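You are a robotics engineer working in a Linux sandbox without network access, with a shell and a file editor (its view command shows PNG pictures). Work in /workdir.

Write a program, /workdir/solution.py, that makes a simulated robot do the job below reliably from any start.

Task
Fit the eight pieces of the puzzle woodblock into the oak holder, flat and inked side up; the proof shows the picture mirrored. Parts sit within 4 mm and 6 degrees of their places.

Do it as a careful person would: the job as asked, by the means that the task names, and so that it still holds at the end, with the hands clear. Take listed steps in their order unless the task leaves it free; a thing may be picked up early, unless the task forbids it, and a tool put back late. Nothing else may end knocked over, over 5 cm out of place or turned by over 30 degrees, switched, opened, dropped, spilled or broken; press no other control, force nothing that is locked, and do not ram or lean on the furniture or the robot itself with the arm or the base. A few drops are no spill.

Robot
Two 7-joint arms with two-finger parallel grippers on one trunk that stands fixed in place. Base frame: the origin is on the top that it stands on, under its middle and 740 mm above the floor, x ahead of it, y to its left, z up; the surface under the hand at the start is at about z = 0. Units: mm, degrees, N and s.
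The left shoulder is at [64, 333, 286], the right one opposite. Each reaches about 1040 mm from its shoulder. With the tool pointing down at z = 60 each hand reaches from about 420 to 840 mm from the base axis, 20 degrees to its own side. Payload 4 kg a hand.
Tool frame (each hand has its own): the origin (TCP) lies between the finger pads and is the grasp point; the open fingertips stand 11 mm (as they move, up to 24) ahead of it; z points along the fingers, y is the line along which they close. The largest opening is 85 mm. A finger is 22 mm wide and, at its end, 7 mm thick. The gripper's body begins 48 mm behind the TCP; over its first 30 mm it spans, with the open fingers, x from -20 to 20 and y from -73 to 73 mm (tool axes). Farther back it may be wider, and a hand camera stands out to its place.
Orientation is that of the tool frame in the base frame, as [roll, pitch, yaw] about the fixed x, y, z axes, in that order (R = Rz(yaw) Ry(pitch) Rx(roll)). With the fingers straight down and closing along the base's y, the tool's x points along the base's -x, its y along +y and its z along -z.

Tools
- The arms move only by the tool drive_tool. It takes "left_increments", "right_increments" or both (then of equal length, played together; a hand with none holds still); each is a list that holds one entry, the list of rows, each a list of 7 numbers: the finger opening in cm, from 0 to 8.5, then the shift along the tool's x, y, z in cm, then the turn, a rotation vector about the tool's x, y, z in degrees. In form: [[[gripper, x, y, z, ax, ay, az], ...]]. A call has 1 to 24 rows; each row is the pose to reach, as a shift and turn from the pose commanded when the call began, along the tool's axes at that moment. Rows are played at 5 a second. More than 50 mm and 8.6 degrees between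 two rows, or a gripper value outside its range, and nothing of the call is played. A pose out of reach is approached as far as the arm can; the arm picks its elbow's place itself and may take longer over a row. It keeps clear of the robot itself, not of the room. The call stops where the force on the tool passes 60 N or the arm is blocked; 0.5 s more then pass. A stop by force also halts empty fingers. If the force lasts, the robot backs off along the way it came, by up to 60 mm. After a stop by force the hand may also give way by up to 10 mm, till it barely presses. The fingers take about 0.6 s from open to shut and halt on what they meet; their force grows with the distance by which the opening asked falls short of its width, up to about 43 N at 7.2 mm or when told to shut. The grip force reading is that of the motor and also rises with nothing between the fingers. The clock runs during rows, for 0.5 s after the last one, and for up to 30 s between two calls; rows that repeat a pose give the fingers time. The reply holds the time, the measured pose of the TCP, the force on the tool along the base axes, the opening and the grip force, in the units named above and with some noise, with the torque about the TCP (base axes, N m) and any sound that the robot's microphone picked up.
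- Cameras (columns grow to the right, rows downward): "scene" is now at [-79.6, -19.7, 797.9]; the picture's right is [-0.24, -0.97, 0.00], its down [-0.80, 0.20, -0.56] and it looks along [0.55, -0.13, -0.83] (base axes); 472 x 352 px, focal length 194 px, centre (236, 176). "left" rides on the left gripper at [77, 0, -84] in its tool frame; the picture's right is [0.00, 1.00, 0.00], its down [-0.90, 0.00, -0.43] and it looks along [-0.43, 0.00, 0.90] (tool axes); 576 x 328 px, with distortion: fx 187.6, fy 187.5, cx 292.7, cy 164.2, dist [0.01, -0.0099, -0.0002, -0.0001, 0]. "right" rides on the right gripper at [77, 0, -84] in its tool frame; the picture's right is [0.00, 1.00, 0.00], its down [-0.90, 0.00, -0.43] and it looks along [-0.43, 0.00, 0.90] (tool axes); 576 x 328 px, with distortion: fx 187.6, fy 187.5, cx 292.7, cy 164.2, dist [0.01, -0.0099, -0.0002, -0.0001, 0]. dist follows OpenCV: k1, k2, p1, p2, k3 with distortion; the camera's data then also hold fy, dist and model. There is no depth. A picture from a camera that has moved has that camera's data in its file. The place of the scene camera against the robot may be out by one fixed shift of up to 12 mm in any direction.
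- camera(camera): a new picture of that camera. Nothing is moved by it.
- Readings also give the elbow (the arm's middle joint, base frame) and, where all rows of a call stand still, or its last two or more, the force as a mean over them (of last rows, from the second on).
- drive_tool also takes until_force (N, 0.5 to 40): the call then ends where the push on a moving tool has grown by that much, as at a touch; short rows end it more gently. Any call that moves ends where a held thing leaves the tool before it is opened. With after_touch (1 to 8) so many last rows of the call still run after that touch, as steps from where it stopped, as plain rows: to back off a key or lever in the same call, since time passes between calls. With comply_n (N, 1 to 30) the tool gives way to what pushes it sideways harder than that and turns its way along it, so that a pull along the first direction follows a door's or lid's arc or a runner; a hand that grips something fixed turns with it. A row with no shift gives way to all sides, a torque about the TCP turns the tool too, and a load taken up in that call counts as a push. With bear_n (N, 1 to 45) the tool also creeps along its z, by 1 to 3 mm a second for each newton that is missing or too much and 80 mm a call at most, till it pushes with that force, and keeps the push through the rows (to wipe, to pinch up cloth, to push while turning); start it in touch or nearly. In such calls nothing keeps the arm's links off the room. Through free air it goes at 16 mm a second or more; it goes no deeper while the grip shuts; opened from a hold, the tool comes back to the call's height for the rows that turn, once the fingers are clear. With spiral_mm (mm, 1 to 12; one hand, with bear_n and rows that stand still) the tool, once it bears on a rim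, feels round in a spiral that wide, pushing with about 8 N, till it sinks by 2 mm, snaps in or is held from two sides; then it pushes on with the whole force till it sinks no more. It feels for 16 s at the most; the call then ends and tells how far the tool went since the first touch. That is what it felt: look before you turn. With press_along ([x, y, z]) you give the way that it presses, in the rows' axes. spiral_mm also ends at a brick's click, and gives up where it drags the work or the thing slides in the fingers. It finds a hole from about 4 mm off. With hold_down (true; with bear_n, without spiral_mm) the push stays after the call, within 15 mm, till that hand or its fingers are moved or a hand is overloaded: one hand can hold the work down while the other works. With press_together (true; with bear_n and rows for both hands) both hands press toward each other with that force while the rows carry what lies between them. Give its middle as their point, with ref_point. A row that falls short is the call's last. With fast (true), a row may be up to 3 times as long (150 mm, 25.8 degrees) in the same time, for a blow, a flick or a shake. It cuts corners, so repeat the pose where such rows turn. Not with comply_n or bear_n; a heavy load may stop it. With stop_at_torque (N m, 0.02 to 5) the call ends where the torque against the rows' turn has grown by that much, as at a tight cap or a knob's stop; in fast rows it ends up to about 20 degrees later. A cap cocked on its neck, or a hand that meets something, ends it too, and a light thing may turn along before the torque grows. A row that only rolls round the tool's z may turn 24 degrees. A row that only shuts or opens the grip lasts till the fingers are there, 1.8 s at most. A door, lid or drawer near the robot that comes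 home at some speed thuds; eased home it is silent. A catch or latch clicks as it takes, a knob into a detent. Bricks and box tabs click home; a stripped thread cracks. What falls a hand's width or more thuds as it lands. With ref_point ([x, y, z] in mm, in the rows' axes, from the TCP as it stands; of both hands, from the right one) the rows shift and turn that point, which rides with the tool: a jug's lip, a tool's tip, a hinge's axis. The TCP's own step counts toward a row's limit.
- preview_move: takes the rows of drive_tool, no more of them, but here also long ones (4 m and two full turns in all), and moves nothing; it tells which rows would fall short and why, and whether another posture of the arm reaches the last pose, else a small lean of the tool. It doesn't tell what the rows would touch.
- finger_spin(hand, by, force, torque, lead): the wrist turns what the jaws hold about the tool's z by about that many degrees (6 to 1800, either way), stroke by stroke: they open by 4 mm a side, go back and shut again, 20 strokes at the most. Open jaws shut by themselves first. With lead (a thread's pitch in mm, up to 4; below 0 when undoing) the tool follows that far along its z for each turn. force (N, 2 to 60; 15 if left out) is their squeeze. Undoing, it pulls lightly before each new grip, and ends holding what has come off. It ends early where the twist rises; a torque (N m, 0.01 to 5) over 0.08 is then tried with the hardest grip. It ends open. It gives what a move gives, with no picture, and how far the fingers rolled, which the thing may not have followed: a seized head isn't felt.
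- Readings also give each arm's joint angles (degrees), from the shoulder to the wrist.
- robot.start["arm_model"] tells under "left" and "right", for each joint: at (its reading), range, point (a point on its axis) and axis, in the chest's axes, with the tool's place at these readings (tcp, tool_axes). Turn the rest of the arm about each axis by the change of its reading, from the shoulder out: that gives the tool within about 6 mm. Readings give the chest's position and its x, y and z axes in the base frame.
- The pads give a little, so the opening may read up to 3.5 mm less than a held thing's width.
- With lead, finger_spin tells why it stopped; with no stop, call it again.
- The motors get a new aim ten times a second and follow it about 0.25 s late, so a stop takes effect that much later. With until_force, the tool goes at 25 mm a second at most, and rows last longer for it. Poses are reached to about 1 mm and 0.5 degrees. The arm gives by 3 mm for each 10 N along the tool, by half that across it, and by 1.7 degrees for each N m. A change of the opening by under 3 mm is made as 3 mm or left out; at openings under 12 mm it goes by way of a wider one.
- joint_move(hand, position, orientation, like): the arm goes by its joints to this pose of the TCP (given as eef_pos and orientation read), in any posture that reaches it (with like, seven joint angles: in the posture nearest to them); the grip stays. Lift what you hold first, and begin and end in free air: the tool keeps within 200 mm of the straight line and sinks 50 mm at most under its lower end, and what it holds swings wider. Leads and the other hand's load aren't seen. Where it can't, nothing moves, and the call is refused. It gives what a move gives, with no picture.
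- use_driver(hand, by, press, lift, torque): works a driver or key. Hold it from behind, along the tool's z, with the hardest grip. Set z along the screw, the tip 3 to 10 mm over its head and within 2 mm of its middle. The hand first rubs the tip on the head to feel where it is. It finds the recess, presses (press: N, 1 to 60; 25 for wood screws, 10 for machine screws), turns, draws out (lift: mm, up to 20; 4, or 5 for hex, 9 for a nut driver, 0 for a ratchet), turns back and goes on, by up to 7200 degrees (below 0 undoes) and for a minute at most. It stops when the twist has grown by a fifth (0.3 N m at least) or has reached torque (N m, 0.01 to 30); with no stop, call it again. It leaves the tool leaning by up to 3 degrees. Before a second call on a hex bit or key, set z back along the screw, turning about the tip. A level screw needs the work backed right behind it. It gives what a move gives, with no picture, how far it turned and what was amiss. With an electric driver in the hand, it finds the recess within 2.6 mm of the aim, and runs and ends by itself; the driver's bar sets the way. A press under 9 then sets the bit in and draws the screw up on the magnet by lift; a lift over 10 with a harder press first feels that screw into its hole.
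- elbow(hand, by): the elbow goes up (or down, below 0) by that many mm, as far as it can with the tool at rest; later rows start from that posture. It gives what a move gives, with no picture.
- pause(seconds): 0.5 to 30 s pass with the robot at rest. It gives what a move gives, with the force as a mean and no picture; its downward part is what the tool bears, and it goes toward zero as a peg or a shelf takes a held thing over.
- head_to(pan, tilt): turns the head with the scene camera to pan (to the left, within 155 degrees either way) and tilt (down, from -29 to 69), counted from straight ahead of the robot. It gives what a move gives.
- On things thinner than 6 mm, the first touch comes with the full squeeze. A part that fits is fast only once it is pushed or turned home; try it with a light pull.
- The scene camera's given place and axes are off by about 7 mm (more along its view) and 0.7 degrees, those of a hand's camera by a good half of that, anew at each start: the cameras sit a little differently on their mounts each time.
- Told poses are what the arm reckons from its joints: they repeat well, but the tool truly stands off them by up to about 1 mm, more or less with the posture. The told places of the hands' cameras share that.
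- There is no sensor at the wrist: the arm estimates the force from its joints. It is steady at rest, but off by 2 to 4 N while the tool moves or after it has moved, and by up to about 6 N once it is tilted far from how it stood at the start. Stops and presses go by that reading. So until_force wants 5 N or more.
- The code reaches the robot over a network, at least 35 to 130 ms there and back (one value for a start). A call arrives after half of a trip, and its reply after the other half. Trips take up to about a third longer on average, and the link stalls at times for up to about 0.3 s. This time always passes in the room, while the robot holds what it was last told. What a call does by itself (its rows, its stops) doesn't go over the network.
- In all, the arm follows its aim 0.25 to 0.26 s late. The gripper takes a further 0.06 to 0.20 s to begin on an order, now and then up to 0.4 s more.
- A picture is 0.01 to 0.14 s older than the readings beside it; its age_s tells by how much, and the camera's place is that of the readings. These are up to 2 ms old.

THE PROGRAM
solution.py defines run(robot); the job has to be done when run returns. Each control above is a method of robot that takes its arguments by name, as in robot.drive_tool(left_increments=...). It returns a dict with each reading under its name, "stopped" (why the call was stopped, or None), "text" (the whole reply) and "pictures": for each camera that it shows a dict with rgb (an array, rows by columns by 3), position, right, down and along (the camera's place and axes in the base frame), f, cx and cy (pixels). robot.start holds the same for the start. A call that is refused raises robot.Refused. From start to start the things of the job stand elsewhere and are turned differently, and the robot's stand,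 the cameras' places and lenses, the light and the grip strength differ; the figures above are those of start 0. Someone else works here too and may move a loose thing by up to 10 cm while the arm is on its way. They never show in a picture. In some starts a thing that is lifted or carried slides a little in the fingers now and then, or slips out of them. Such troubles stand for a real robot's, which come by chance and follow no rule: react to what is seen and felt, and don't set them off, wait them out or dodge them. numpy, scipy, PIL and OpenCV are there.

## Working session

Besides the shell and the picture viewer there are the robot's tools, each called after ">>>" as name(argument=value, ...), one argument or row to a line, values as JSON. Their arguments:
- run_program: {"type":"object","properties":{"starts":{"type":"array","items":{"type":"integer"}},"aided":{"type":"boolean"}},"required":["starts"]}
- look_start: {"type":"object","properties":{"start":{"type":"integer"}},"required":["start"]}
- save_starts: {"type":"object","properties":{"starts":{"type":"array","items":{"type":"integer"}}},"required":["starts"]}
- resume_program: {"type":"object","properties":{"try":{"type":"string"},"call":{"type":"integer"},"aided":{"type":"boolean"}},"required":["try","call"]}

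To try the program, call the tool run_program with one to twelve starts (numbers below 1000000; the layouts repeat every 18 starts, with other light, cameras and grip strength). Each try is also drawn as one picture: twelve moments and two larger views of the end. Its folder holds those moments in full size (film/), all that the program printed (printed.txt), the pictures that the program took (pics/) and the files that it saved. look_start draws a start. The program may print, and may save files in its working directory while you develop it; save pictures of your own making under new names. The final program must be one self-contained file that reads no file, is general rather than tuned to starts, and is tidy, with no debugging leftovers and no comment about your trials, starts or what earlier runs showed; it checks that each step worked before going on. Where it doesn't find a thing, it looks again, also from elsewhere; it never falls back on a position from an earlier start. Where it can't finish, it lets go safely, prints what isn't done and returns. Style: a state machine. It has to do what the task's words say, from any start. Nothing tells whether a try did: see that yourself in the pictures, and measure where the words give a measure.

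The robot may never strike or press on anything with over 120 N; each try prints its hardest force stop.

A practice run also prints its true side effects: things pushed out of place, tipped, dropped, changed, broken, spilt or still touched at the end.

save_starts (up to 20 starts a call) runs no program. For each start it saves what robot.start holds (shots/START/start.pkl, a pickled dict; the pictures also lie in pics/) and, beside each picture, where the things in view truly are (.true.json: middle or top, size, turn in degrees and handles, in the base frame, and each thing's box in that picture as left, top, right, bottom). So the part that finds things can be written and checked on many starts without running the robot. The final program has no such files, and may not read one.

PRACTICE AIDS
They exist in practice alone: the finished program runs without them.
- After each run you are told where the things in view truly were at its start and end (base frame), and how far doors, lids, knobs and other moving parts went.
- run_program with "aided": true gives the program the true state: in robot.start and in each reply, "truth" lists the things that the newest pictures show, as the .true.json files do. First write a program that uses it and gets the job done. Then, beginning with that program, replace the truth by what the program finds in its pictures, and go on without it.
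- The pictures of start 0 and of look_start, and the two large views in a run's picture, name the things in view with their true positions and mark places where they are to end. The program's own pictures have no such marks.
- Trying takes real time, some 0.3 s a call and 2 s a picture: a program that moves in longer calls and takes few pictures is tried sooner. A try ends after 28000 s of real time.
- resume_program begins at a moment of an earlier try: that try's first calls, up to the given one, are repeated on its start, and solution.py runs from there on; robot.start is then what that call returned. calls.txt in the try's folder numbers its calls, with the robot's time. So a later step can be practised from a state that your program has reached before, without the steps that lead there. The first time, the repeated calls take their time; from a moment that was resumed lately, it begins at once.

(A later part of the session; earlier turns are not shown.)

```bash
cd /workdir && wc -l src/*.py && cat src/00_head.py && cat src/70_job.py
```

```text
    43 src/00_head.py
    38 src/05_outlines.py
   164 src/10_geometry.py
   264 src/20_vision.py
    71 src/30_scene.py
   204 src/40_arm.py
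   226 src/50_plan.py
   174 src/60_track.py
   127 src/65_tumbled.py
   586 src/70_job.py
    95 src/90_dev.py
  1992 total
"""Fits the eight pieces of the puzzle woodblock into the oak holder.

The head camera finds the holder, the work board, the proof and, roughly, the pieces. The hand
cameras fit the known outlines to the edges in their pictures, which gives each piece's pose on
the board, in the fingers and in the holder. Pieces go in where they have the most room. The shut
fingertips then press on each, feel that it lies flat and slide it outward against its neighbours,
so that the last one has all the slack to itself.
"""

import contextlib
import itertools
import math
from collections import namedtuple
from enum import Enum, auto

import cv2
import numpy as np
from scipy import ndimage, optimize
from scipy.spatial.transform import Rotation

# Heights above the table and sizes, in mm.
BOARD_Z, FLOOR_Z, RIM_Z, THICKNESS = 9.0, 14.0, 23.0, 18.0
SEATED_Z = FLOOR_Z + THICKNESS
HOLDER_SIZE, OPENING_SIZE = (216, 166), (181, 131)
MATCH_STEP = 2.5
EDGE_SWELL = 0.5

# Hue at a saturation of 0.7, its spread, its rise with the saturation; the least saturation under a
# sheen and without one, the most saturation, the least brightness.
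COLOURS = {
    "yellow": (56, 15, 0, 0.42, 0.45, 1.01, 0.26),
    "orange": (19.7, 6.8, 16, 0.42, 0.55, 1.01, 0.35),
    "red": (4, 11, 25, 0.26, 0.47, 1.01, 0.16),
    "pink": (344, 16, 0, 0.15, 0.2, 0.47, 0.25),
    "purple": (272, 24, 0, 0.18, 0.25, 1.01, 0.11),
    "blue": (225, 14, 0, 0.28, 0.38, 1.01, 0.11),
    "teal": (181, 15, 0, 0.22, 0.35, 1.01, 0.12),
    "green": (119, 28, 0, 0.16, 0.25, 1.01, 0.12),
    "oak": (33, 6, 0, 0.46, 0.46, 0.85, 0.25),
    "bare": (31, 6.5, 0, 0.4, 0.4, 0.75, 0.15),
    "wood": (33, 14, 0, 0.15, 0.15, 0.46, 0.3),
}



# ----------------------------------------------------------------- the job

class State(Enum):
    SURVEY = auto()
    CHOOSE = auto()
    FIND = auto()
    PICK = auto()
    TURN_UP = auto()
    CARRY = auto()
    INSERT = auto()
    VERIFY = auto()
    PRESS = auto()
    SET_ASIDE = auto()
    RECOVER = auto()
    INSPECT = auto()
    FINISH = auto()
    DONE = auto()


class Job:
    """The state machine: each state is the method of its name and returns the next state."""

    MOST_SETBACKS, MOST_PRESSES, MOST_STEPS = 12, 6, 800

    def __init__(self, robot):
        self.robot = robot
        self.arms = [Arm(robot, "left"), Arm(robot, "right")]
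        self.head_lens = Lens(robot.start["pictures"]["scene"]["rgb"])
        self.work = self.arm = self.colour = self.grasp = self.in_hand = self.patch = None
        self.setbacks = dict.fromkeys([None, *FITTING], 0)
        self.tried, self.stations, self.visited = [], [], []
        self.presses = dict.fromkeys(FITTING, 0)
        self.asides = 0
        self.its_turn = self.felt_flat = self.inspected = False

    def run(self):
        state = State.SURVEY
        for step in itertools.count():
            if state is State.DONE:
                return
            if step == self.MOST_STEPS:
                state = State.FINISH
            try:
                state = getattr(self, state.name.lower())()
            except (Setback, self.robot.Refused) as trouble:
                print(f"{state.name} {self.colour or ''}: {trouble}")
                self.setbacks[self.colour] += 1
                hopeless = self.work is None or self.setbacks[self.colour] > self.MOST_SETBACKS + 2
                state = State.FINISH if hopeless else State.RECOVER

    # Shared steps.

    @property
    def shape(self):
        return PIECES[self.colour]

    def held(self):
        return Body(self.shape, self.arm.pose @ self.in_hand)

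    def load(self):
        """Points of the held piece in the tool's frame, or None."""
        if self.in_hand is None:
            return None
        piece = Body(self.shape, self.in_hand)
        return np.vstack([piece.rim(), piece.foot()])[::5]

    def way_to(self, goal):
        if self.arm.crooked and self.in_hand is None:
            self.arm.straighten()
        poses = self.work.route(self.arm, goal, self.load())
        if poses is None:
            self.arm.crooked = True
            raise Setback(f"the {self.arm.name} arm has no free way")
        return poses

    def travel(self, goal):
        self.arm.follow(self.way_to(goal))
        self.arm.raise_elbow()

    def park(self):
        if self.arm is not None:
            self.arm.park(self.way_to(self.arm.park_pose()))
            self.arm = None

    def use(self, arm):
        """Hands the work over to this arm; the other waits out of its way."""
        if arm is not self.arm:
            self.park()
            self.arm = arm
        if not arm.lens.calibrated:
            self.calibrate()

    def view_from_above(self, point, height, twist):
        vantage = self.work.vantage(self.arm, point, height, twist)
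        if vantage is None:
            raise Setback(f"the {self.arm.name} camera can't be brought there")
        self.arm.grip = 85.0
        self.travel(vantage[1])
        return self.arm.look()

    def look_at(self, point, height):
        """A hand's picture of a point, by the arm that suits it best; None if neither gets there."""
        options = []
        for arm in self.arms:
            vantage = self.work.vantage(arm, point, height, arm.twist)
            if vantage is not None:
                awkward = max(0, abs(arm.polar(point)[0] - 470) - 200) / 10
                options.append((vantage[0] + awkward + 4 * (arm is not self.arm) + 4 * (not arm.lens.calibrated), arm))
        if not options:
            return None
        self.use(min(options, key=lambda option: option[0])[1])
        return self.view_from_above(point, height, self.arm.twist)

    def head_view(self):
        return View(self.robot.camera(camera="scene")["pictures"]["scene"], self.head_lens)

    def calibrate(self):
        """Learns how the hand's camera sits on its mount, from pictures of the holder from several sides."""
        work, lens, views = self.work, self.arm.lens, []
        first = not any(arm.lens.calibrated for arm in self.arms)
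        for height, twist in ((160, 0), (100, 90), (130, 0), (100, -90)):
            view = self.view_from_above(work.holder.place, height, twist)
            pose = find_holder(view, work)
            if pose is None:
                self.sight_holder()
                raise Setback("the holder is not where it was seen")
            bias = pose[:3, 3] - work.holder.place
            if first and not views and np.linalg.norm(bias) < 45:
                work.proof.pose, work.board.pose = rigid(bias) @ work.proof.pose, rigid(bias) @ work.board.pose
            shift_holder(work, pose)
            views.append(view)
        holder = Body(HOLDER, work.holder.pose)
        doubts = {lens: (5, 5, 5, 0.4, 0.4, 0.4), holder: FLAT, **{view: (0.3, 0.3, 0.3, 0.1, 0.1, 0.1) for view in views}}
        edges = adjust([(view, holder) for view in views], doubts, WIDE_REACHES, list(work.fitted.values()))
        if min(measured.support() for measured in edges) < FAIR_FIT or max(
                np.linalg.norm(view.pose[:3, 3]) for view in views) > 2:
            lens.pose = np.eye(4)
            raise Setback("the pictures of the holder don't agree")
        lens.calibrated = True
        shift_holder(work, holder.pose)
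        for view in views[::2]:
            observe(view, work)

    def sight_holder(self):
        """Looks for a holder that has gone astray with the head camera."""
        self.park()
        last = self.work.holder.pose
        for _, pose in matches(self.head_view(), HOLDER, last[:3, 3], 300, RIM_Z, 1):
            shift_holder(self.work, turned_like(pose, last))

    def best_grasp(self, body, may_set_aside=True, may_fit=True):
        """(cost, arm, grasp, whether it also serves to fit the piece) of the best way to take it, or None."""
        def strain(ease):
            return 0.15 * max(0.0, 25 - ease)

        best, colour = None, body.shape.colour
        for grasp, arm in sorted(itertools.product(GRASPS[colour], self.arms), key=lambda pair: pair[0].cost):
            if best is not None and grasp.cost > best[0]:
                break
            ease = self.work.picking_ease(arm, body, grasp)
            if ease < 0:
                continue
            cost = grasp.cost + strain(ease) + 2 * (arm is not self.arm) + 3 * (not arm.lens.calibrated)
            cost += abs(arm.posture(body.pose @ grasp.tool).twist - arm.twist) / 120
            cost += sum(3 * (other is grasp) + 3 * (other.lean == grasp.lean) for by, other in self.tried if by is arm)
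            ways = [(cost + 10 + 4 * self.asides, False)] if may_set_aside else []
            ease = self.work.fitting_ease(arm, body.shape, grasp)
            if may_fit and ease >= 0:
                ways.append((cost + strain(ease) + 0.9 * abs(grasp.lean) + 4 * bool(grasp.lean), True))
            for total, fits in ways:
                if best is None or total < best[0]:
                    best = (total, arm, grasp, fits)
        return best

    def see_held(self, view):
        body = track_held(view, self.shape, self.in_hand) if self.arm.opening > 12 else None
        if body is None:
            raise Setback("the piece is not seen in the fingers")
        self.in_hand = inverse(true_tool(view)) @ body.pose
        return body

    def see_over_holder(self):
        """Measures the held piece against the holder."""
        view = self.arm.look()
        if not track_holder(view, self.work, [self.see_held(view)]):
            raise Setback("the holder is not seen under the piece")
        return self.see_held(view)

    def aim_for(self, body, pose, bottom):
        """The aim that brings the held piece, level, to this pose in the holder, with its bottom so high."""
        goal = self.work.holder.pose @ level(pose[0], pose[1], bottom + THICKNESS - RIM_Z, pose[2])
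        return goal @ inverse(body.pose) @ self.arm.aim

    def may_press(self, most_tilt=20):
        body = self.work.loose[self.colour]
        return (self.presses[self.colour] < self.MOST_PRESSES and tilt_of(body.pose) < most_tilt
                and in_place(body, self.work.holder, NEAR_HOME))

    def crowder(self, room):
        """If the pocket leaves less room than this: a neighbour that is worth sliding home once more, or None."""
        pocket = self.work.pocket(self.shape)
        crowding = pocket.crowding() if pocket.clearance(pocket.entry()) < room else []
        return next((other for other in crowding
                     if other in self.work.fitted and self.presses[other] < 3 + self.setbacks[self.colour] // 2), None)

    def go_round(self, goal):
        """Lowers the open fingers round a piece, feeling their way."""
        self.arm.move(backed(goal, 22))
        if self.arm.feel(goal, 8) > 1.5 and self.arm.feel(goal, 8) > 1.5:
            raise Setback("the fingers met something on their way down")

    def take(self, body, grasp):
        """Grips the piece between the fingers and lifts it."""
        arm = self.arm
        arm.set_grip(0)
        self.grasp, self.in_hand = grasp, inverse(arm.pose) @ body.pose
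        if abs(arm.opening + 1.5 - grasp.width) > 5:
            raise Setback("the grip is not as wide as the piece")
        arm.move(raised(arm.aim, max(8, CARRY_Z - body.lowest())), step=8)

    def take_anyhow(self, body, grasps):
        """Takes the piece with the best of these grasps that lets it be laid on the board; False if none does."""
        work, ways = self.work, []
        for grasp, arm in itertools.product(grasps, self.arms):
            ease = work.picking_ease(arm, body, grasp)
            if ease > 0:
                ways.append((grasp.cost + 3 * (arm is not self.arm) - 0.15 * min(25, ease), grasp, arm))
        for _, grasp, arm in sorted(ways, key=lambda way: way[0]):
            if any(work.free_spots(arm, body, grasp, inverse(grasp.tool))):
                work.hints[self.colour] = [body.place]
                self.use(arm)
                work.loose.pop(self.colour, None)
                arm.grip = grasp.opening
                self.travel(backed(body.pose @ grasp.tool, STANDOFF))
                self.go_round(body.pose @ grasp.tool)
                self.take(body, grasp)
                return True
        return False

    def let_go(self, pose):
        """Opens the fingers a little and draws them back; notes where the piece was left."""
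        self.work.hints[self.colour] = [np.array([*pose[:2, 3], BOARD_Z + THICKNESS])]
        if tilt_of(pose) < 25:
            self.work.loose[self.colour] = Body(self.shape, pose)
        self.arm.set_grip(self.arm.opening + 9)
        self.in_hand = None
        self.arm.move(backed(self.arm.aim, self.grasp.exit), step=6)
        self.arm.grip = 85.0 if self.arm.aim[2, 2] < -0.99 else self.arm.grip
        self.arm.move(self.arm.within_reach(raised(self.arm.aim, 50)))

    def put_down(self):
        """Lowers the held piece till it rests on what lies below, and lets go of it."""
        for _ in range(3):
            bottom = self.held().lowest()
            if bottom < 1 or (self.arm.feel(raised(self.arm.aim, -bottom - 2), 7) < BOARD_Z + 4):
                break
        self.let_go(self.held().pose)

    # States.

    def survey(self):
        """Clears the head camera's view and finds the holder, the proof and the board."""
        for arm in self.arms:
            lifted = raised(arm.aim, max(0, PARK_Z - arm.aim[2, 3]))
            arm.park(arm.path([lifted, arm.park_pose()], 40))
        for gaze in (None, (0, 60), (35, 58), (-35, 58), (0, 40)):
            if gaze:
                self.robot.head_to(pan=gaze[0], tilt=gaze[1])
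            view = self.head_view()
            for score, pose in matches(view, HOLDER, np.array([420.0, 0.0]), 480, RIM_Z, 1):
                proof = Proof.find(view, pose[:3, 3]) if score > 0.5 else None
                if proof is not None:
                    holder = Body(HOLDER, turned_like(pose, proof.pose))
                    self.work = Workplace(self.arms, holder, proof, Board(view, holder))
                    self.work.hints = {colour: sightings(view, shape, self.work) for colour, shape in PIECES.items()}
                    return State.CHOOSE
        raise Setback("the holder and the proof were not found")

    def choose(self):
        """Takes up the next piece. One that lies on the holder comes first, then one that crowds the pocket."""
        work = self.work
        waiting = [colour for colour in FITTING
                   if colour not in work.fitted and self.setbacks[colour] < self.MOST_SETBACKS]
        if not waiting:
            self.colour = None
            complete = len(work.fitted) == len(PIECES)
            return State.INSPECT if complete and not self.inspected and self.setbacks[None] < 4 else State.FINISH
        in_the_way = [colour for colour in waiting if colour in work.loose and work.on_holder(work.loose[colour])]
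        colour = (in_the_way + waiting)[0]
        if colour != self.colour:
            self.tried, self.asides = [], 0
        self.colour, self.its_turn, self.inspected = colour, colour == waiting[0], False
        if colour not in work.loose:
            self.stations, self.visited = None, []
            return State.FIND
        if self.its_turn and self.may_press():
            return State.PRESS
        other = self.its_turn and self.crowder(0.6)
        if other:
            self.colour, work.loose[other] = other, work.fitted.pop(other)
            return State.PRESS
        return State.PICK

    def find(self):
        """Looks where the piece was sighted, then with the head camera, then all over the board."""
        work, hints = self.work, self.work.hints[self.colour]
        if self.colour in work.loose:
            return State.CHOOSE
        while hints and any(np.linalg.norm(hints[0] - place) < 30 for place in self.visited):
            hints.pop(0)
        if hints:
            place, height = hints.pop(0), 120
        elif self.stations is None:
            self.park()
            view = self.head_view()
            hints += sightings(view, self.shape, work)
            self.stations = sorted(work.board.grid(170, 45), key=lambda place: min(
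                arm.polar(place)[0] for arm in self.arms))
            return State.FIND
        elif self.stations:
            place, height = self.stations.pop(0) + (0, 0, THICKNESS), 170
        else:
            self.setbacks[self.colour] += 3
            raise Setback("the piece was not found")
        if height < 170:
            self.visited.append(place)
        view = self.look_at(place, height)
        if view is not None and self.colour not in observe(view, work):
            for self.patch in bare_patches(view, work, self.shape):
                return State.TURN_UP
        return State.FIND

    def pick(self):
        """Looks from just above the grasp, goes down round the piece, looks again, grips and lifts."""
        work = self.work
        body = work.loose[self.colour]
        choice = self.best_grasp(body, may_fit=self.its_turn)
        if choice is None:
            if self.take_anyhow(body, plain_grasps(body)):
                return State.SET_ASIDE
            if self.may_press(most_tilt=50):
                return State.PRESS
            del work.loose[self.colour]
            raise Setback("there is no way to grasp the piece")
        _, arm, grasp, fits = choice
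        self.use(arm)
        if self.colour not in work.loose:
            return State.CHOOSE
        self.tried.append((arm, grasp))
        arm.grip = grasp.opening
        self.travel(backed(work.loose[self.colour].pose @ grasp.tool, STANDOFF))

        if self.colour not in observe(arm.look(), work):
            work.loose.pop(self.colour, None)
            self.tried.pop()
            raise Setback("the piece is not where it was")
        body = work.loose[self.colour]
        goal = body.pose @ grasp.tool
        off = inverse(arm.aim) @ backed(goal, STANDOFF)
        if (np.linalg.norm(off[:3, 3]) > 15 or np.linalg.norm(turn_of(off)) > 10
                or work.picking_ease(arm, body, grasp) < 0):
            self.tried.pop()
            return State.PICK
        work.hints[self.colour] = [work.loose.pop(self.colour).place]
        self.go_round(goal)
        there = track_held(arm.look(), self.shape, inverse(arm.pose) @ body.pose)
        if there is None or apart(there, body.pose) > 6:
            self.tried.pop()
            raise Setback("the piece has moved")
        self.take(body, grasp)
        self.see_held(arm.look())
        self.tried.pop()
        return State.CARRY if fits else State.SET_ASIDE

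    def turn_up(self):
        """Takes a piece that has tumbled onto its edge or its face so that it can be laid down inked side up."""
        work = self.work
        self.setbacks[self.colour] += 1
        views = [self.view_from_above(self.patch, 110, twist) for twist in (-100, 0, 100)]
        body = fit_tumbled(views, work, self.shape, self.patch)
        if body is None:
            return State.FIND if self.setbacks[self.colour] < self.MOST_SETBACKS else State.CHOOSE
        if body.pose[2, 2] > 0.7:
            work.loose[self.colour] = body
            return State.CHOOSE
        work.hints[self.colour] = [self.patch]
        if not self.take_anyhow(body, turning_grasps(body) + plain_grasps(body)):
            raise Setback("there is no way to turn the piece over")
        return State.SET_ASIDE

    def carry(self):
        """Takes the piece, low over the board, to above its place."""
        goal = raised(self.work.holder.pose @ home_of(self.shape), CARRY_Z - FLOOR_Z) @ inverse(self.in_hand)
        if self.work.ease(self.arm, [goal], self.grasp.width) < 0:
            raise Setback("the piece can't be brought to its place as it is held")
        self.travel(goal)
        return State.INSERT

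    def line_up(self):
        """Brings the held piece just over its pocket, by eye, till it has room to go down."""
        arm, work = self.arm, self.work
        for attempt in range(7):
            body, pocket = self.see_over_holder(), work.pocket(self.shape)
            entry, heights = pocket.entry(), body.rim()[:, 2] - THICKNESS
            room, goal = pocket.clearance(entry), self.aim_for(body, entry, HOVER_Z)
            if room < -0.5 or self.crowder(0.1):
                raise Setback("the pocket is too tight")
            if (np.ptp(heights) < 3 and heights.min() < HOVER_Z + 2
                    and pocket.clearance(work.in_holder(body)) > min(room - 0.25 - 0.08 * attempt, 1.6)):
                return body
            if work.ease(arm, [goal], self.grasp.width) < -4:
                raise Setback("the piece can't be brought to its place as it is held")
            arm.follow(arm.line(raised(goal, 4 + np.ptp(heights)), 10) + [raised(goal, 2), goal])
        raise Setback("the piece could not be lined up")

    def insert(self):
        """Lowers the piece into its pocket till it or the fingers touch, and lets go."""
        arm = self.arm
        for tries_left in (2, 1, 0):
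            body = self.line_up()
            arm.feel(raised(arm.aim, FLOOR_Z - 2.5 - (body.place[2] - THICKNESS)), 6, step=2)
            body = self.see_over_holder()
            bottom = body.rim()[:, 2] - THICKNESS
            if bottom.max() < SEATED_Z - 4 or not tries_left:
                break
            arm.move(raised(arm.aim, HOVER_Z + 4 - bottom.min()), step=4)
        self.let_go(levelled(body.pose, SEATED_Z))
        self.presses[self.colour], self.felt_flat = 0, False
        return State.VERIFY

    def other_side(self, place):
        """A second picture of a place, from another side."""
        return self.view_from_above(place, 90, self.arm.twist - math.copysign(80, self.arm.twist))

    def see_in_holder(self, view):
        """The piece that was left in the holder, as the picture shows it, or None."""
        work, last = self.work, self.work.loose[self.colour]
        offset = inverse(work.holder.pose) @ levelled(last.pose, SEATED_Z)
        if not track_holder(view, work, [last]):
            return None
        seated = work.holder.pose @ offset
        best = best_fit(view, self.shape, [seated], FLAT, (8, *NEAR_REACHES))
        if best[0] < GOOD_FIT or not self.felt_flat:
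            free = best_fit(view, self.shape, [seated], FREE, (8, *NEAR_REACHES))
            if not convincing(*better(best, free)):
                free = better(free, best_fit(view, self.shape, [seated, raised(seated, 9)], FREE, WIDE_REACHES),
                              find_piece(view, self.shape, seated[:3, 3]))
            if free[0] > best[0] + 0.05 and not lies_flat(free[1]):
                best = free
        return best[1] if best[0] > FAIR_FIT else None

    def verify(self):
        """A piece counts as fitted once it was felt to lie flat and is seen snug at its place."""
        work, way = self.work, FITTING[self.colour][0]
        body = self.see_in_holder(self.arm.look()) or self.see_in_holder(self.other_side(work.loose[self.colour].place))
        if body is None:
            work.hints[self.colour] = [work.loose.pop(self.colour).place]
            raise Setback("the piece is not seen in the holder")
        work.loose[self.colour] = body
        _, y, yaw = work.in_holder(body) - (*self.shape.home, 0)
        snug = (y * way[1] > -0.4 and abs(yaw) < 2.5) or self.presses[self.colour] > 2
        if self.felt_flat and lies_flat(body) and snug and in_place(body, work.holder, HOME):
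            work.fitted[self.colour] = work.loose.pop(self.colour)
            print(f"{self.colour} is fitted")
            return State.CHOOSE
        if self.may_press():
            return State.PRESS
        raise Setback("the piece is not seated")

    def strokes(self, body):
        """The motions (x, y, yaw) of the pressing fingertips, along the holder's axes."""
        work, (way_x, way_y) = self.work, FITTING[self.colour][0]
        if not self.felt_flat:
            entry = work.pocket(self.shape).entry() - work.in_holder(body)
            downhill = np.array([*(inverse(work.holder.pose) @ body.pose)[:2, 2], 0])
            return [entry + 3 * downhill / (np.linalg.norm(downhill) + 1e-6),
                    *(entry + leg for leg in ((0, 3, 0), (0, -3, 0), (3, 0, 0), (-3, 0, 0)))]
        home = (*self.shape.home, 0) - work.in_holder(body)
        legs = [(0, -5 * np.sign(way_y), 0)] if abs(home[2]) > 2 and np.linalg.norm(home[:2]) < 4 else []
        legs += [(0, 0, 0)] + [(2 * way_x, 0, 0)] * (way_x != 0) + [(2 * way_x, 3.5 * way_y, 0)] * (way_y != 0)
        return [home + leg for leg in legs]

    def press(self):
        """Feels the piece's top with the shut fingertips and drags it home, or off what it rests on."""
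        work, body = self.work, self.work.loose[self.colour]
        spots = carry_points(body.pose, self.shape.interior[self.shape.distance(self.shape.interior) < -9])
        spot = body.place if lies_flat(body) else spots[np.argsort(spots[:, 2])[3 * len(spots) // 4]]
        options = [(option[0] + 6 * (arm is not self.arm), arm, option[1]) for arm in self.arms
                   for option in [work.pressing_pose(arm, spot)] if option]
        if not options:
            raise Setback("the piece can't be reached")
        _, arm, tool = min(options, key=lambda option: option[0])
        self.use(arm)
        self.presses[self.colour] += 1
        arm.grip = 0.0
        above = raised(tool, body.rim()[:, 2].max() + 9 - spot[2])
        self.travel(raised(above, 20))
        arm.move(above)
        seated = raised(tool, SEATED_Z - spot[2])
        arm.feel(raised(seated, -5), 6, step=2)
        proud = arm.pose[2, 3] - seated[2, 3]
        self.felt_flat = abs(proud) < 1.7

        pressed, start = raised(seated, proud - 2.7), work.holder.pose @ level(*work.in_holder(body)[:2], 0, 0)
        arm.drive(arm.line(pressed, 2) + [pressed])
        for x, y, yaw in self.strokes(body):
            goal = start @ level(x, y, 0, yaw) @ inverse(start) @ pressed
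            if arm.drive(arm.line(goal, 2) + [goal]):
                break
        if self.felt_flat:
            body.pose = work.holder.pose @ home_of(self.shape)
        arm.move(raised(arm.aim, 12), step=6)
        arm.grip = 85.0
        arm.move(raised(tool, LOOK_RISE))
        return State.VERIFY

    def set_aside(self):
        """Lays the piece on a free part of the board, where it can best be taken anew."""
        self.asides += 1
        options = []
        for body, tool in self.work.free_spots(self.arm, self.held(), self.grasp, self.in_hand):
            choice = self.best_grasp(body, may_set_aside=False)
            options.append(((choice[0] if choice else 100) + 0.05 * len(options), tool))
            if options[-1][0] < 5 or len(options) > 80:
                break
        for _, tool in sorted(options, key=lambda option: option[0]):
            above = raised(tool, CARRY_Z - BOARD_Z)
            if self.work.route(self.arm, above, self.load()):
                self.travel(above)
                break
        if self.arm.opening < 12:
            raise Setback("the piece has slipped out")
        self.put_down()
        return State.CHOOSE

    def recover(self):
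        """Gets the hand empty and clear after a setback."""
        arm = self.arm
        if arm is None:
            return State.CHOOSE
        if self.in_hand is not None:
            body = self.held()
            arm.set_grip(0)
            if arm.opening > 12 and self.setbacks[self.colour] <= self.MOST_SETBACKS:
                arm.move(raised(arm.aim, max(0, CARRY_Z - body.lowest())), step=8)
                return State.SET_ASIDE
            if arm.opening > 12:
                self.put_down()
            self.in_hand = None
            self.work.loose.pop(self.colour, None)
            self.work.hints[self.colour] = [np.array([*body.place[:2], BOARD_Z + THICKNESS])]
        if arm.aim[2, 3] < 90:
            arm.move(backed(arm.aim, 30))
        return State.CHOOSE

    def inspect(self):
        """Looks at the whole block; a piece that is out of place is taken up again."""
        work = self.work
        view = self.look_at(work.holder.place, 110)
        if view is None or not track_holder(view, work):
            self.sight_holder()
            raise Setback("the holder is not seen")
        for colour, support in examine([view, self.other_side(work.holder.place)], work).items():
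            if support < FAIR_FIT or not in_place(work.fitted[colour], work.holder, HOME):
                print(f"{colour} is out of place")
                work.hints[colour] = [work.fitted.pop(colour).place]
                self.setbacks[colour] += 2
        self.inspected = True
        return State.CHOOSE

    def finish(self):
        """Lets go of what is held, takes the hand away and tells what isn't done."""
        for step in (self.put_down, self.park)[self.in_hand is None:]:
            try:
                step()
            except (Setback, self.robot.Refused) as trouble:
                print(f"FINISH: {trouble}")
        missing = [colour for colour in FITTING if self.work is None or colour not in self.work.fitted]
        print("Not fitted: " + ", ".join(missing) if missing else "All eight pieces lie in the holder.")
        return State.DONE


def run(robot):
    Job(robot).run()
```

```bash
cd /workdir && cat src/40_arm.py src/50_plan.py
```

```text
# ---------------------------------------------------------------- the arms

DOWN = rigid(turn=(180, 0, 0))
PARK_Z, PARK_BEARINGS = 350, {"left": 35, "right": -25}
Posture = namedtuple("Posture", "span bend twist elbow_out elbow_z")


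class Setback(Exception):
    """A step did not work out."""


def backed(tool, by):
    return tool @ rigid((0, 0, -by))


def hand_spheres(opening):
    """Spheres (x, y, z, radius) in the tool frame that cover the two fingers, gripper, camera and wrist."""
    half, tip = opening / 2 + 4, tip_ahead(opening)
    pairs = [(x, side * y, z, radius) for x, y, z, radius in (
        (0, half, tip - 11, 11), (0, 55, -62, 22), (85, 25, -95, 27)) for side in (1, -1)]
    return np.array(pairs + [(0, 0, -100, 42), (0, 0, -170, 46), (0, 0, -240, 46), (0, 0, -310, 50)])


class Arm:
    """One arm. `aim` is its commanded pose, `pose` the measured one."""

    UPPER, FORE, WRIST = 420.8, 314.4, 310.0
    NEAREST, FARTHEST, MOST_TWIST, BENDS = 250, 722, 160, (8, 112)

    def __init__(self, robot, name):
        self.robot, self.name = robot, name
        model = robot.start["arm_model"][name]
        self.shoulder = np.add(robot.start["chest position"], (*model["point"][0][:2], model["point"][1][2]))
        self.sense = np.sign(model["axis"][0][2])
        self.lens = Lens(robot.start["pictures"][name]["rgb"])
        self.crooked = False
        self.note(robot.start)
        self.aim, self.grip, self.parked_elbow = self.pose.copy(), 85.0, self.elbow

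    def note(self, reply):
        self.pose = rigid(reply[f"{self.name}_eef_pos"])
        self.pose[:3, :3] = Rotation.from_euler("xyz", reply[f"{self.name}_orientation"], degrees=True).as_matrix()
        self.opening = reply[f"{self.name}_opening"]
        self.touches = np.linalg.norm(reply[f"{self.name}_contact_force"]) > 10
        joints = reply[f"{self.name}_joint angles"]
        self.twist = self.sense * joints[6]
        self.crooked |= joints[1] < 0 or abs(joints[2]) > 70 or joints[5] < 0
        self.elbow = np.array(reply[f"{self.name}_elbow"], float)

    def look(self):
        return View(self.robot.camera(camera=self.name)["pictures"][self.name], self.lens, self.pose, self.opening)

    def polar(self, point):
        x, y = point[:2] - self.shoulder[:2]
        return math.hypot(x, y), math.degrees(math.atan2(y, x))

    def upright(self, radius, bearing, height, twist):
        """The pose with the fingers down; with no twist the camera points away from the shoulder."""
        return level(*self.shoulder[:2], height, bearing) @ level(radius, 0, 0, twist) @ DOWN

    def posture(self, tool):
        """The arm's posture at a pose, with the elbow raised."""
        wrist = tool[:3, 3] - self.WRIST * tool[:3, 2] - self.shoulder
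        span, out = np.linalg.norm(wrist), math.hypot(*wrist[:2])
        corner = (span ** 2 + self.FORE ** 2 - self.UPPER ** 2) / (2 * span * self.FORE)
        pitch = math.atan2(wrist[2], out) - math.acos(min(1.0, max(-1.0, corner)))
        x, y, z = np.array([*(wrist[:2] / out * math.cos(pitch)), math.sin(pitch)]) @ tool[:3, :3]
        return Posture(span, math.degrees(math.atan2(math.hypot(x, y), z)), math.degrees(math.atan2(y, x)),
                       out - self.FORE * math.cos(pitch), self.shoulder[2] + wrist[2] - self.FORE * math.sin(pitch))

    def slack(self, tool):
        """How far a pose lies within the arm's limits, in mm or degrees; negative beyond them."""
        span, bend, twist, elbow_out, _ = self.posture(tool)
        return min(span - self.NEAREST, (self.FARTHEST - span) / 3, self.MOST_TWIST - abs(twist),
                   2 * (bend - self.BENDS[0]), self.BENDS[1] - bend, (elbow_out - 15) / 2)

    def nearest(self, height):
        """The least radius for an upright hand so high; nearer, the upper arm would tip over backward."""
        drop = self.shoulder[2] + self.UPPER - self.WRIST - height
        return 55 + math.sqrt(max(0.0, self.FORE ** 2 - drop ** 2))

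    def within_reach(self, tool):
        """The pose, shifted toward the shoulder or away from it till it is in easy reach."""
        wrist = tool[:3, 3] - self.WRIST * tool[:3, 2] - self.shoulder
        out = math.hypot(*wrist[:2])
        wanted = np.clip(out, max(self.NEAREST + 20, self.nearest(tool[2, 3])),
                         math.sqrt((self.FARTHEST - 20) ** 2 - wrist[2] ** 2))
        return rigid((*(wrist[:2] * (wanted / out - 1)), 0)) @ tool

    def path(self, stops, step):
        """Row poses from the aim through the stops: straight, but round the shoulder and the wrist's stop."""
        def describe(tool, twist):
            radius, bearing = self.polar(tool[:3, 3])
            heading = yaw_of(tool @ DOWN)
            lean = turn_of(DOWN @ level(0, 0, 0, -heading) @ tool)
            return np.array([radius, bearing, tool[2, 3], twist + wrap(heading - bearing - twist), *lean])

        def between(a, b, t):
            _, bearing, height, twist, *lean = a + t * (b - a)
            sweep = math.radians(abs(b[1] - a[1])) + 1e-6
            chord = a[0] * b[0] * math.sin(sweep) / (a[0] * math.sin(t * sweep) + b[0] * math.sin((1 - t) * sweep))
            short = np.interp(t, (0, 1), [max(0, self.nearest(end[2]) - end[0]) for end in (a, b)])
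            radius = max(chord, min(a[0], b[0], 300), self.nearest(height) - short)
            return self.upright(radius, bearing, height, twist) @ rigid(turn=lean)

        marks = [describe(self.aim, self.twist)] + [describe(stop, self.posture(stop).twist) for stop in stops]
        poses, times = [], np.linspace(0, 1, 25)
        for a, b in zip(marks, marks[1:]):
            dense = [between(a, b, t) for t in times]
            steps = [inverse(p) @ q for p, q in zip(dense, dense[1:])]
            effort = np.cumsum([0] + [max(np.linalg.norm(s[:3, 3]) / step, np.linalg.norm(turn_of(s)) / 7.5, 1e-6)
                                      for s in steps])
            rows = np.linspace(0, effort[-1], math.ceil(effort[-1]) + 1)[1:]
            poses += [between(a, b, t) for t in np.interp(rows, effort, times)]
        return poses

    def drive(self, poses, **options):
        """Plays the poses as rows; returns why the arm stopped early, or None."""
        for first in range(0, len(poses), 23):
            part = poses[first:first + 23]
            rows = [[float(value) for value in (self.grip / 10, *shift[:3, 3] / 10, *turn_of(shift))]
                    for shift in inverse(self.aim) @ np.array(part)]
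            reply = self.robot.drive_tool(**{f"{self.name}_increments": [rows]}, **options)
            self.note(reply)
            if reply["stopped"]:
                self.aim = self.pose.copy()
                return reply["stopped"]
            self.aim = part[-1]
        return None

    def miss(self, goal):
        """How far the hand is off a pose: the greater of the shift in mm and the turn in units of 0.6 degrees."""
        off = inverse(goal) @ self.pose
        return max(np.linalg.norm(off[:3, 3]), np.linalg.norm(turn_of(off)) / 0.6)

    def follow(self, poses):
        """Plays the poses and checks that the hand has come to rest at the last; a small miss is made good."""
        goal = poses[-1]
        stopped = self.drive(poses + [goal])
        if not stopped and self.miss(goal) > 2.5:
            stopped = self.drive([goal] * 3)
        if not stopped and not self.touches and 2.5 < self.miss(goal) < 15:
            self.aim = self.pose.copy()
            stopped = self.drive(self.line(goal, 10) + [goal] * 2)
        if stopped or self.miss(goal) > 5:
            self.aim = self.pose.copy()
            self.crooked |= not (stopped or self.touches)
            raise Setback(stopped or f"the {self.name} arm fell short")

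    def line(self, goal, step):
        shift = inverse(self.aim) @ goal
        count = max(1, math.ceil(max(np.linalg.norm(shift[:3, 3]) / step, np.linalg.norm(turn_of(shift)) / 5)))
        return [self.aim @ rigid(shift[:3, 3] * t, turn_of(shift) * t) for t in np.arange(1, count + 1) / count]

    def move(self, goal, step=15):
        self.follow(self.line(goal, step))

    def feel(self, goal, force, step=4):
        """Moves in a line till something is touched; returns how many mm were left to go."""
        start = self.aim
        if not self.drive(self.line(goal, step), until_force=force):
            return 0.0
        way = goal[:3, 3] - start[:3, 3]
        left = float((goal[:3, 3] - self.pose[:3, 3]) @ way / (way @ way))
        stop = rigid(-left * way) @ goal
        if self.miss(stop) < 2.5:
            self.aim = stop
        return left * float(np.linalg.norm(way))

    def set_grip(self, opening):
        self.grip = min(85.0, opening)
        self.drive([self.aim])

    def raise_elbow(self):
        sag = self.posture(self.aim).elbow_z - self.elbow[2]
        if sag > 20:
            self.note(self.robot.elbow(hand=self.name, by=float(sag)))

    def beside_upper_arm(self, points):
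        """How far points stay off the upper arm as it stands when parked."""
        bone = self.parked_elbow - self.shoulder
        along = np.clip((points - self.shoulder) @ bone / (bone @ bone), 0, 1)
        return np.linalg.norm(points - self.shoulder - along[:, None] * bone, axis=1) - 45

    def park_pose(self):
        return self.upright(400, PARK_BEARINGS[self.name], PARK_Z, 0)

    def straighten(self):
        """Lifts the hand over everything on the table and brings the joints to their plainest posture there."""
        if self.aim[2, 3] < PARK_Z - 10:
            self.drive(self.line(self.within_reach(raised(self.aim, PARK_Z - self.aim[2, 3])), 30))
        radius, bearing = self.polar(self.pose[:3, 3])
        goal = self.within_reach(self.upright(radius, bearing, PARK_Z, 0))
        with contextlib.suppress(self.robot.Refused):
            self.note(self.robot.joint_move(hand=self.name, position=goal[:3, 3].tolist(), orientation=[180, 0, bearing],
                                            like=[float(self.sense * bearing), 12, 0, 85, 0, 83, 0]))
        self.aim, self.crooked = goal if self.miss(goal) < 5 else self.pose.copy(), False

    def park(self, poses):
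        self.follow(poses)
        self.straighten()
        self.parked_elbow = self.elbow


# ---------------------------------------------------------------- planning

# The order of fitting. For each piece: the way it is slid home, how deep the fingertips take it,
# and its grips as (offset from its middle along the pads, turn of the pads), the best first.
FITTING = {
    "red": ((-1, -1), 7.5, ((-20, 0), (-10, 0))),
    "blue": ((1, -1), 7.5, ((22, 0), (-19, 0))),
    "pink": ((1, 1), 7.5, ((22, 0), (-13, 0))),
    "yellow": ((-1, 1), 7.5, ((-9, 0), (23, 0))),
    "orange": ((0, 0.4), 6.5, ((0, 90), (0, 19), (0, -37), (0, 78), (0, 102))),
    "green": ((-0.7, 1), 6.5, ((-4, 0), (-12, 0))),
    "purple": ((0.7, 1), 6.5, ((9, 0), (18, 0))),
    "teal": ((0, 0), 6.0, ((-2, 0), (48, 0), (-39, 0))),
}
PAD_HALF, FINGER_ROOM = 11, 9
STANDOFF, CARRY_Z, HOVER_Z, LOOK_RISE = 45, 44, 35, 60


class Grasp:
    """A way to hold a piece. `tool` is the tool's pose in the piece's frame.

    `tips` is the frame midway between the fingertips, with z toward the hand. `hinge` is how the
    piece is tipped, against lying flat, when it is laid down.
    """

    def __init__(self, tips, width, lean, roll, rank, hinge=None):
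        self.width, self.lean, self.roll, self.opening = width, lean, roll, width + 2 * FINGER_ROOM
        self.hinge, self.exit = (np.eye(4), 14) if hinge is None else (hinge, 75)
        tips = tips @ rigid((0, 0, -abs(lean) / 20 - abs(roll) / 6))
        self.tool = backed(tips @ DOWN @ rigid(turn=(roll, lean, 0)), tip_ahead(width))
        camera_beyond = inverse(self.tool)[0, 3] < -5
        self.cost = 1.5 * rank + 0.1 * abs(lean) + 0.6 * abs(roll) + camera_beyond

    def spheres(self):
        """The hand as spheres in the tool frame; the fingers' ends, from shut to open, are given as points."""
        ends = [(half + thick, tip_ahead(2 * half) - up) for half in (self.width / 2, self.opening / 2)
                for thick, up in ((0, 0), (3.5, 0), (7, 0), (12, 11), (12, 25))]
        fingers = [(x, side * y, z, 0) for x in (-11, -4, 4, 11) for side in (1, -1) for y, z in ends]
        return np.vstack([fingers, hand_spheres(self.opening)[2:]])


def pinch(shape, offset, turn, depth):
    """For a grip across a piece's edges: the frame midway between the pads, and the width."""
    frame = level(0, 0, 0, turn)
    local = carry_points(inverse(frame), shape.points)
    across = local[np.abs(local[:, 0] - offset) < PAD_HALF, 1]
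    return frame @ level(offset, (across.min() + across.max()) / 2, -depth, 0), float(np.ptp(across))


GRASPS = {colour: [Grasp(tips @ level(0, 0, 0, flip), width, lean, roll, rank)
                   for rank, (tips, width) in enumerate(pinch(PIECES[colour], *grip, depth) for grip in grips)
                   for flip in (0, 180) for lean in (0, -10, 10, -20, 20, -30, 30) for roll in (0, -6, 6, -12, 12)]
          for colour, (_, depth, grips) in FITTING.items()}


def home_of(shape):
    """A piece's seated pose in the holder's frame."""
    return level(*shape.home, SEATED_Z - RIM_Z, 0)


class Pocket:
    """The room left for one piece in the holder; poses are (x, y, yaw) in the holder's frame."""

    def __init__(self, shape, holder, neighbours):
        self.shape, self.home = shape, np.array([*shape.home, 0.0])
        self.neighbours = [Body(body.shape, inverse(holder.pose) @ body.pose) for body in neighbours]
        self.lever = np.array([1, 1, math.radians(shape.radius)])

    def gaps(self, pose):
        """For each point of the outline, its gap to the holder's walls and to the nearest neighbour."""
        points = carry_points(level(pose[0], pose[1], 0, pose[2]), self.shape.points)
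        walls = (np.array(OPENING_SIZE) / 2 - np.abs(points[:, :2])).min(1)
        return walls, np.min([body.distance(points) for body in self.neighbours] + [np.full(len(points), 50)], 0)

    def clearance(self, pose):
        return float(np.min(self.gaps(pose)))

    def entry(self):
        """The pose near its place at which the piece has the most room all round."""
        def misfits(x):
            crowding = np.exp(np.minimum(3 - np.concatenate(self.gaps(self.home + x - 1)), 6))
            return np.r_[crowding, (x - 1) * self.lever * (0.6, 0.6, 2)]
        guesses = 1 + solid(np.mgrid[-4:5:2, -12:7:2].reshape(2, -1).T)
        guess = min(guesses, key=lambda x: (misfits(x) ** 2).sum())
        return self.home + optimize.least_squares(misfits, guess, diff_step=0.05).x - 1

    def crowding(self):
        """The colours of the neighbours that leave the piece little room at its place, the worst first."""
        points = carry_points(level(*self.home[:2], 0, 0), self.shape.points)
        gaps = {body.shape.colour: body.distance(points).min() for body in self.neighbours}
        return sorted((colour for colour in gaps if gaps[colour] < 1), key=gaps.get)


class Workplace:
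    """What is known of the things on the table, and where the hands may go."""

    def __init__(self, arms, holder, proof, board):
        self.arms, self.holder, self.proof, self.board = arms, holder, proof, board
        self.loose, self.fitted, self.hints = {}, {}, {colour: [] for colour in PIECES}

    def beyond_holder(self, points):
        return (np.abs(carry_points(inverse(self.holder.pose), points)[..., :2]) - np.array(HOLDER_SIZE) / 2).max(-1)

    def on_holder(self, body):
        return self.beyond_holder(body.rim()).min() < -8

    def room(self, tool, opening, load=None):
        """Least spare distance of the hand and its load from the proof, the robot and the ground off the board."""
        spheres = hand_spheres(opening)
        if load is not None:
            spheres = np.vstack([spheres, np.column_stack([load, np.zeros(len(load))])])
        points = carry_points(tool, spheres[:, :3])
        posts = [(arm.shoulder[:2], 58) for arm in self.arms] + [((15, 0), 68)]
        gaps = [self.proof.distance(points) - 15, np.maximum(190 - self.board.distance(points), points[:, 2] - 230)]
        gaps += [np.linalg.norm(points[:, :2] - middle, axis=1) - radius for middle, radius in posts]
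        gaps += [arm.beside_upper_arm(points) for arm in self.arms]
        return float((np.min(gaps, axis=0) - spheres[:, 3]).min())

    def ease(self, arm, tools, opening):
        """The least margin of reach and room over these poses; negative where one can't be taken."""
        slack = min(arm.slack(tool) for tool in tools)
        return slack if slack < 0 else min(slack, *(self.room(tool, opening) for tool in tools))

    def hand_gap(self, body, grasp, tool):
        """Least gap of the hand from the ground, the holder and the other pieces; negative where it would hit."""
        spheres = grasp.spheres()
        points, radii = carry_points(tool, spheres[:, :3]), spheres[:, 3]
        lowest = points[:, 2] - radii
        gaps = [np.maximum(other.distance(points) - radii - 2, 4 * (lowest - other.top_at(points)))
                for other in (self.holder, *self.fitted.values(), *self.loose.values())
                if other.shape is not body.shape]
        return float(min(np.min(gaps), 4 * (lowest - np.where(radii > 0, BOARD_Z + 5, 2)).min()))

    def picking_ease(self, arm, body, grasp):
        tool = body.pose @ grasp.tool
        ease = self.ease(arm, [tool, backed(tool, STANDOFF), raised(tool, CARRY_Z)], grasp.opening)
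        return ease if ease < 0 else min(ease, 4 * self.hand_gap(body, grasp, tool))

    def fitting_ease(self, arm, shape, grasp):
        if grasp.roll or abs(grasp.lean) > 20:
            return -1.0
        tool = self.holder.pose @ home_of(shape) @ grasp.tool
        return self.ease(arm, [tool, raised(tool, STANDOFF)], grasp.width) - 5

    def free_spots(self, arm, held, grasp, in_hand):
        """Yields (piece as it would lie, tool's pose) for the places on the board where it can be laid down."""
        def effort(spot):
            return (np.linalg.norm(spot[:2, 3] - held.place[:2]) + abs(wrap(yaw_of(spot) - yaw_of(held.pose)))
                    + np.linalg.norm(spot[:2, 3] - self.holder.place[:2]) / 2)

        others = [body for body in self.loose.values() if body.shape is not held.shape]
        unseen = [(place, PIECES[colour].radius + 25) for colour, places in self.hints.items()
                  for place in places if colour != held.shape.colour]
        for spot in sorted((level(*place[:2], BOARD_Z + THICKNESS, yaw_of(held.pose) + turn)
                            for place in self.board.grid(25, 35) for turn in range(-180, 180, 30)), key=effort):
            body, tool = Body(held.shape, spot), spot @ grasp.hinge @ inverse(in_hand)
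            rim = np.vstack([body.rim(), carry_points(tool @ in_hand, held.shape.points)])
            stages = [tool, backed(tool, max(STANDOFF, grasp.exit)), raised(tool, CARRY_Z)]
            if (self.board.distance(rim).max() < -15 and self.beyond_holder(rim).min() > 15
                    and self.ease(arm, stages, grasp.opening) > 8
                    and all(other.distance(rim).min() > 15 for other in others)
                    and all(body.distance([place])[0] > room for place, room in unseen)
                    and self.hand_gap(body, grasp, tool) > 2):
                yield body, tool

    def pocket(self, shape):
        return Pocket(shape, self.holder, [body for body in (*self.fitted.values(), *self.loose.values())
                                           if body.shape is not shape and self.on_holder(body)])

    def in_holder(self, body):
        """A body's (x, y, yaw) in the holder's frame."""
        offset = inverse(self.holder.pose) @ body.pose
        return np.array([*offset[:2, 3], yaw_of(offset)])

    def pressing_pose(self, arm, point):
        """(cost, pose) of the best way for the shut fingertips to touch a point from above, or None."""
        options = []
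        for turn in range(0, 360, 30):
            tool = backed(level(*point, yaw_of(self.holder.pose) + turn) @ DOWN, tip_ahead(0))
            ease = self.ease(arm, [tool, raised(tool, LOOK_RISE)], 85)
            if ease > 5:
                options.append((abs(arm.posture(tool).twist - arm.twist) / 45 + 0.2 * max(0, 25 - ease), tool))
        return min(options, key=lambda option: option[0], default=None)

    def route(self, arm, goal, load=None):
        """Row poses of a free way to the goal: straight, else by way of the board's middle, else high; or None."""
        def inward(tool):
            local = carry_points(inverse(self.board.pose), tool[:3, 3])
            return arm.within_reach(rigid(self.board.pose[:3, :3] @ (0, -20 - local[1], 0)) @ tool)

        def plumb(tool):
            return arm.within_reach(raised(levelled(tool @ DOWN) @ DOWN, 100))

        def high(tool):
            return arm.within_reach(raised(tool, max(0, PARK_Z - tool[2, 3])))

        def passable(tool):
            return (arm.NEAREST - 4 < arm.posture(tool).span < arm.FARTHEST + 6
                    and self.room(tool, arm.grip or arm.opening, load) >= least_room
                    and (load is None or carry_points(tool, load)[:, 2].min() >= least_height))

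        least_room = min(0, self.room(arm.aim, arm.grip or arm.opening, load) - 1)
        least_height = 0 if load is None else min(SEATED_Z + 4, carry_points(arm.aim, load)[:, 2].min() - 1)
        for stops in ([], [inward(arm.aim)], [inward(goal)], [inward(arm.aim), inward(goal)],
                      [plumb(arm.aim)], [plumb(goal)], [plumb(arm.aim), plumb(goal)],
                      [high(goal)], [high(arm.aim)], [high(arm.aim), high(goal)],
                      [inward(arm.aim), high(inward(arm.aim)), high(inward(goal)), inward(goal)]):
            poses = arm.path(stops + [goal], 40 if load is None else 28)
            if all(map(passable, poses)):
                return poses
        return None

    def vantage(self, arm, point, height, twist):
        """(cost, pose) of the best pose from which the hand's camera sees a point, or None."""
        radius, bearing = arm.polar(point)
        options = []
        for turn, shift in itertools.product(range(-135, 136, 15), range(-180, 181, 20)):
            tool = arm.upright(radius + shift, bearing, point[2] + height, turn)
            x, y, _ = carry_points(inverse(tool), point)
            ahead, aside = (x - 77) / (height + 84), y / (height + 84)
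            if radius + shift > 100 and -1.1 < ahead < 0.1 and abs(aside) < 0.9:
                options.append((abs(turn - twist) / 45 + ((ahead + 0.3) / 0.25) ** 2 + (aside / 0.4) ** 2, tool))
        return next((option for option in sorted(options, key=lambda option: option[0])
                     if self.ease(arm, [option[1]], 85) > 12), None)
```

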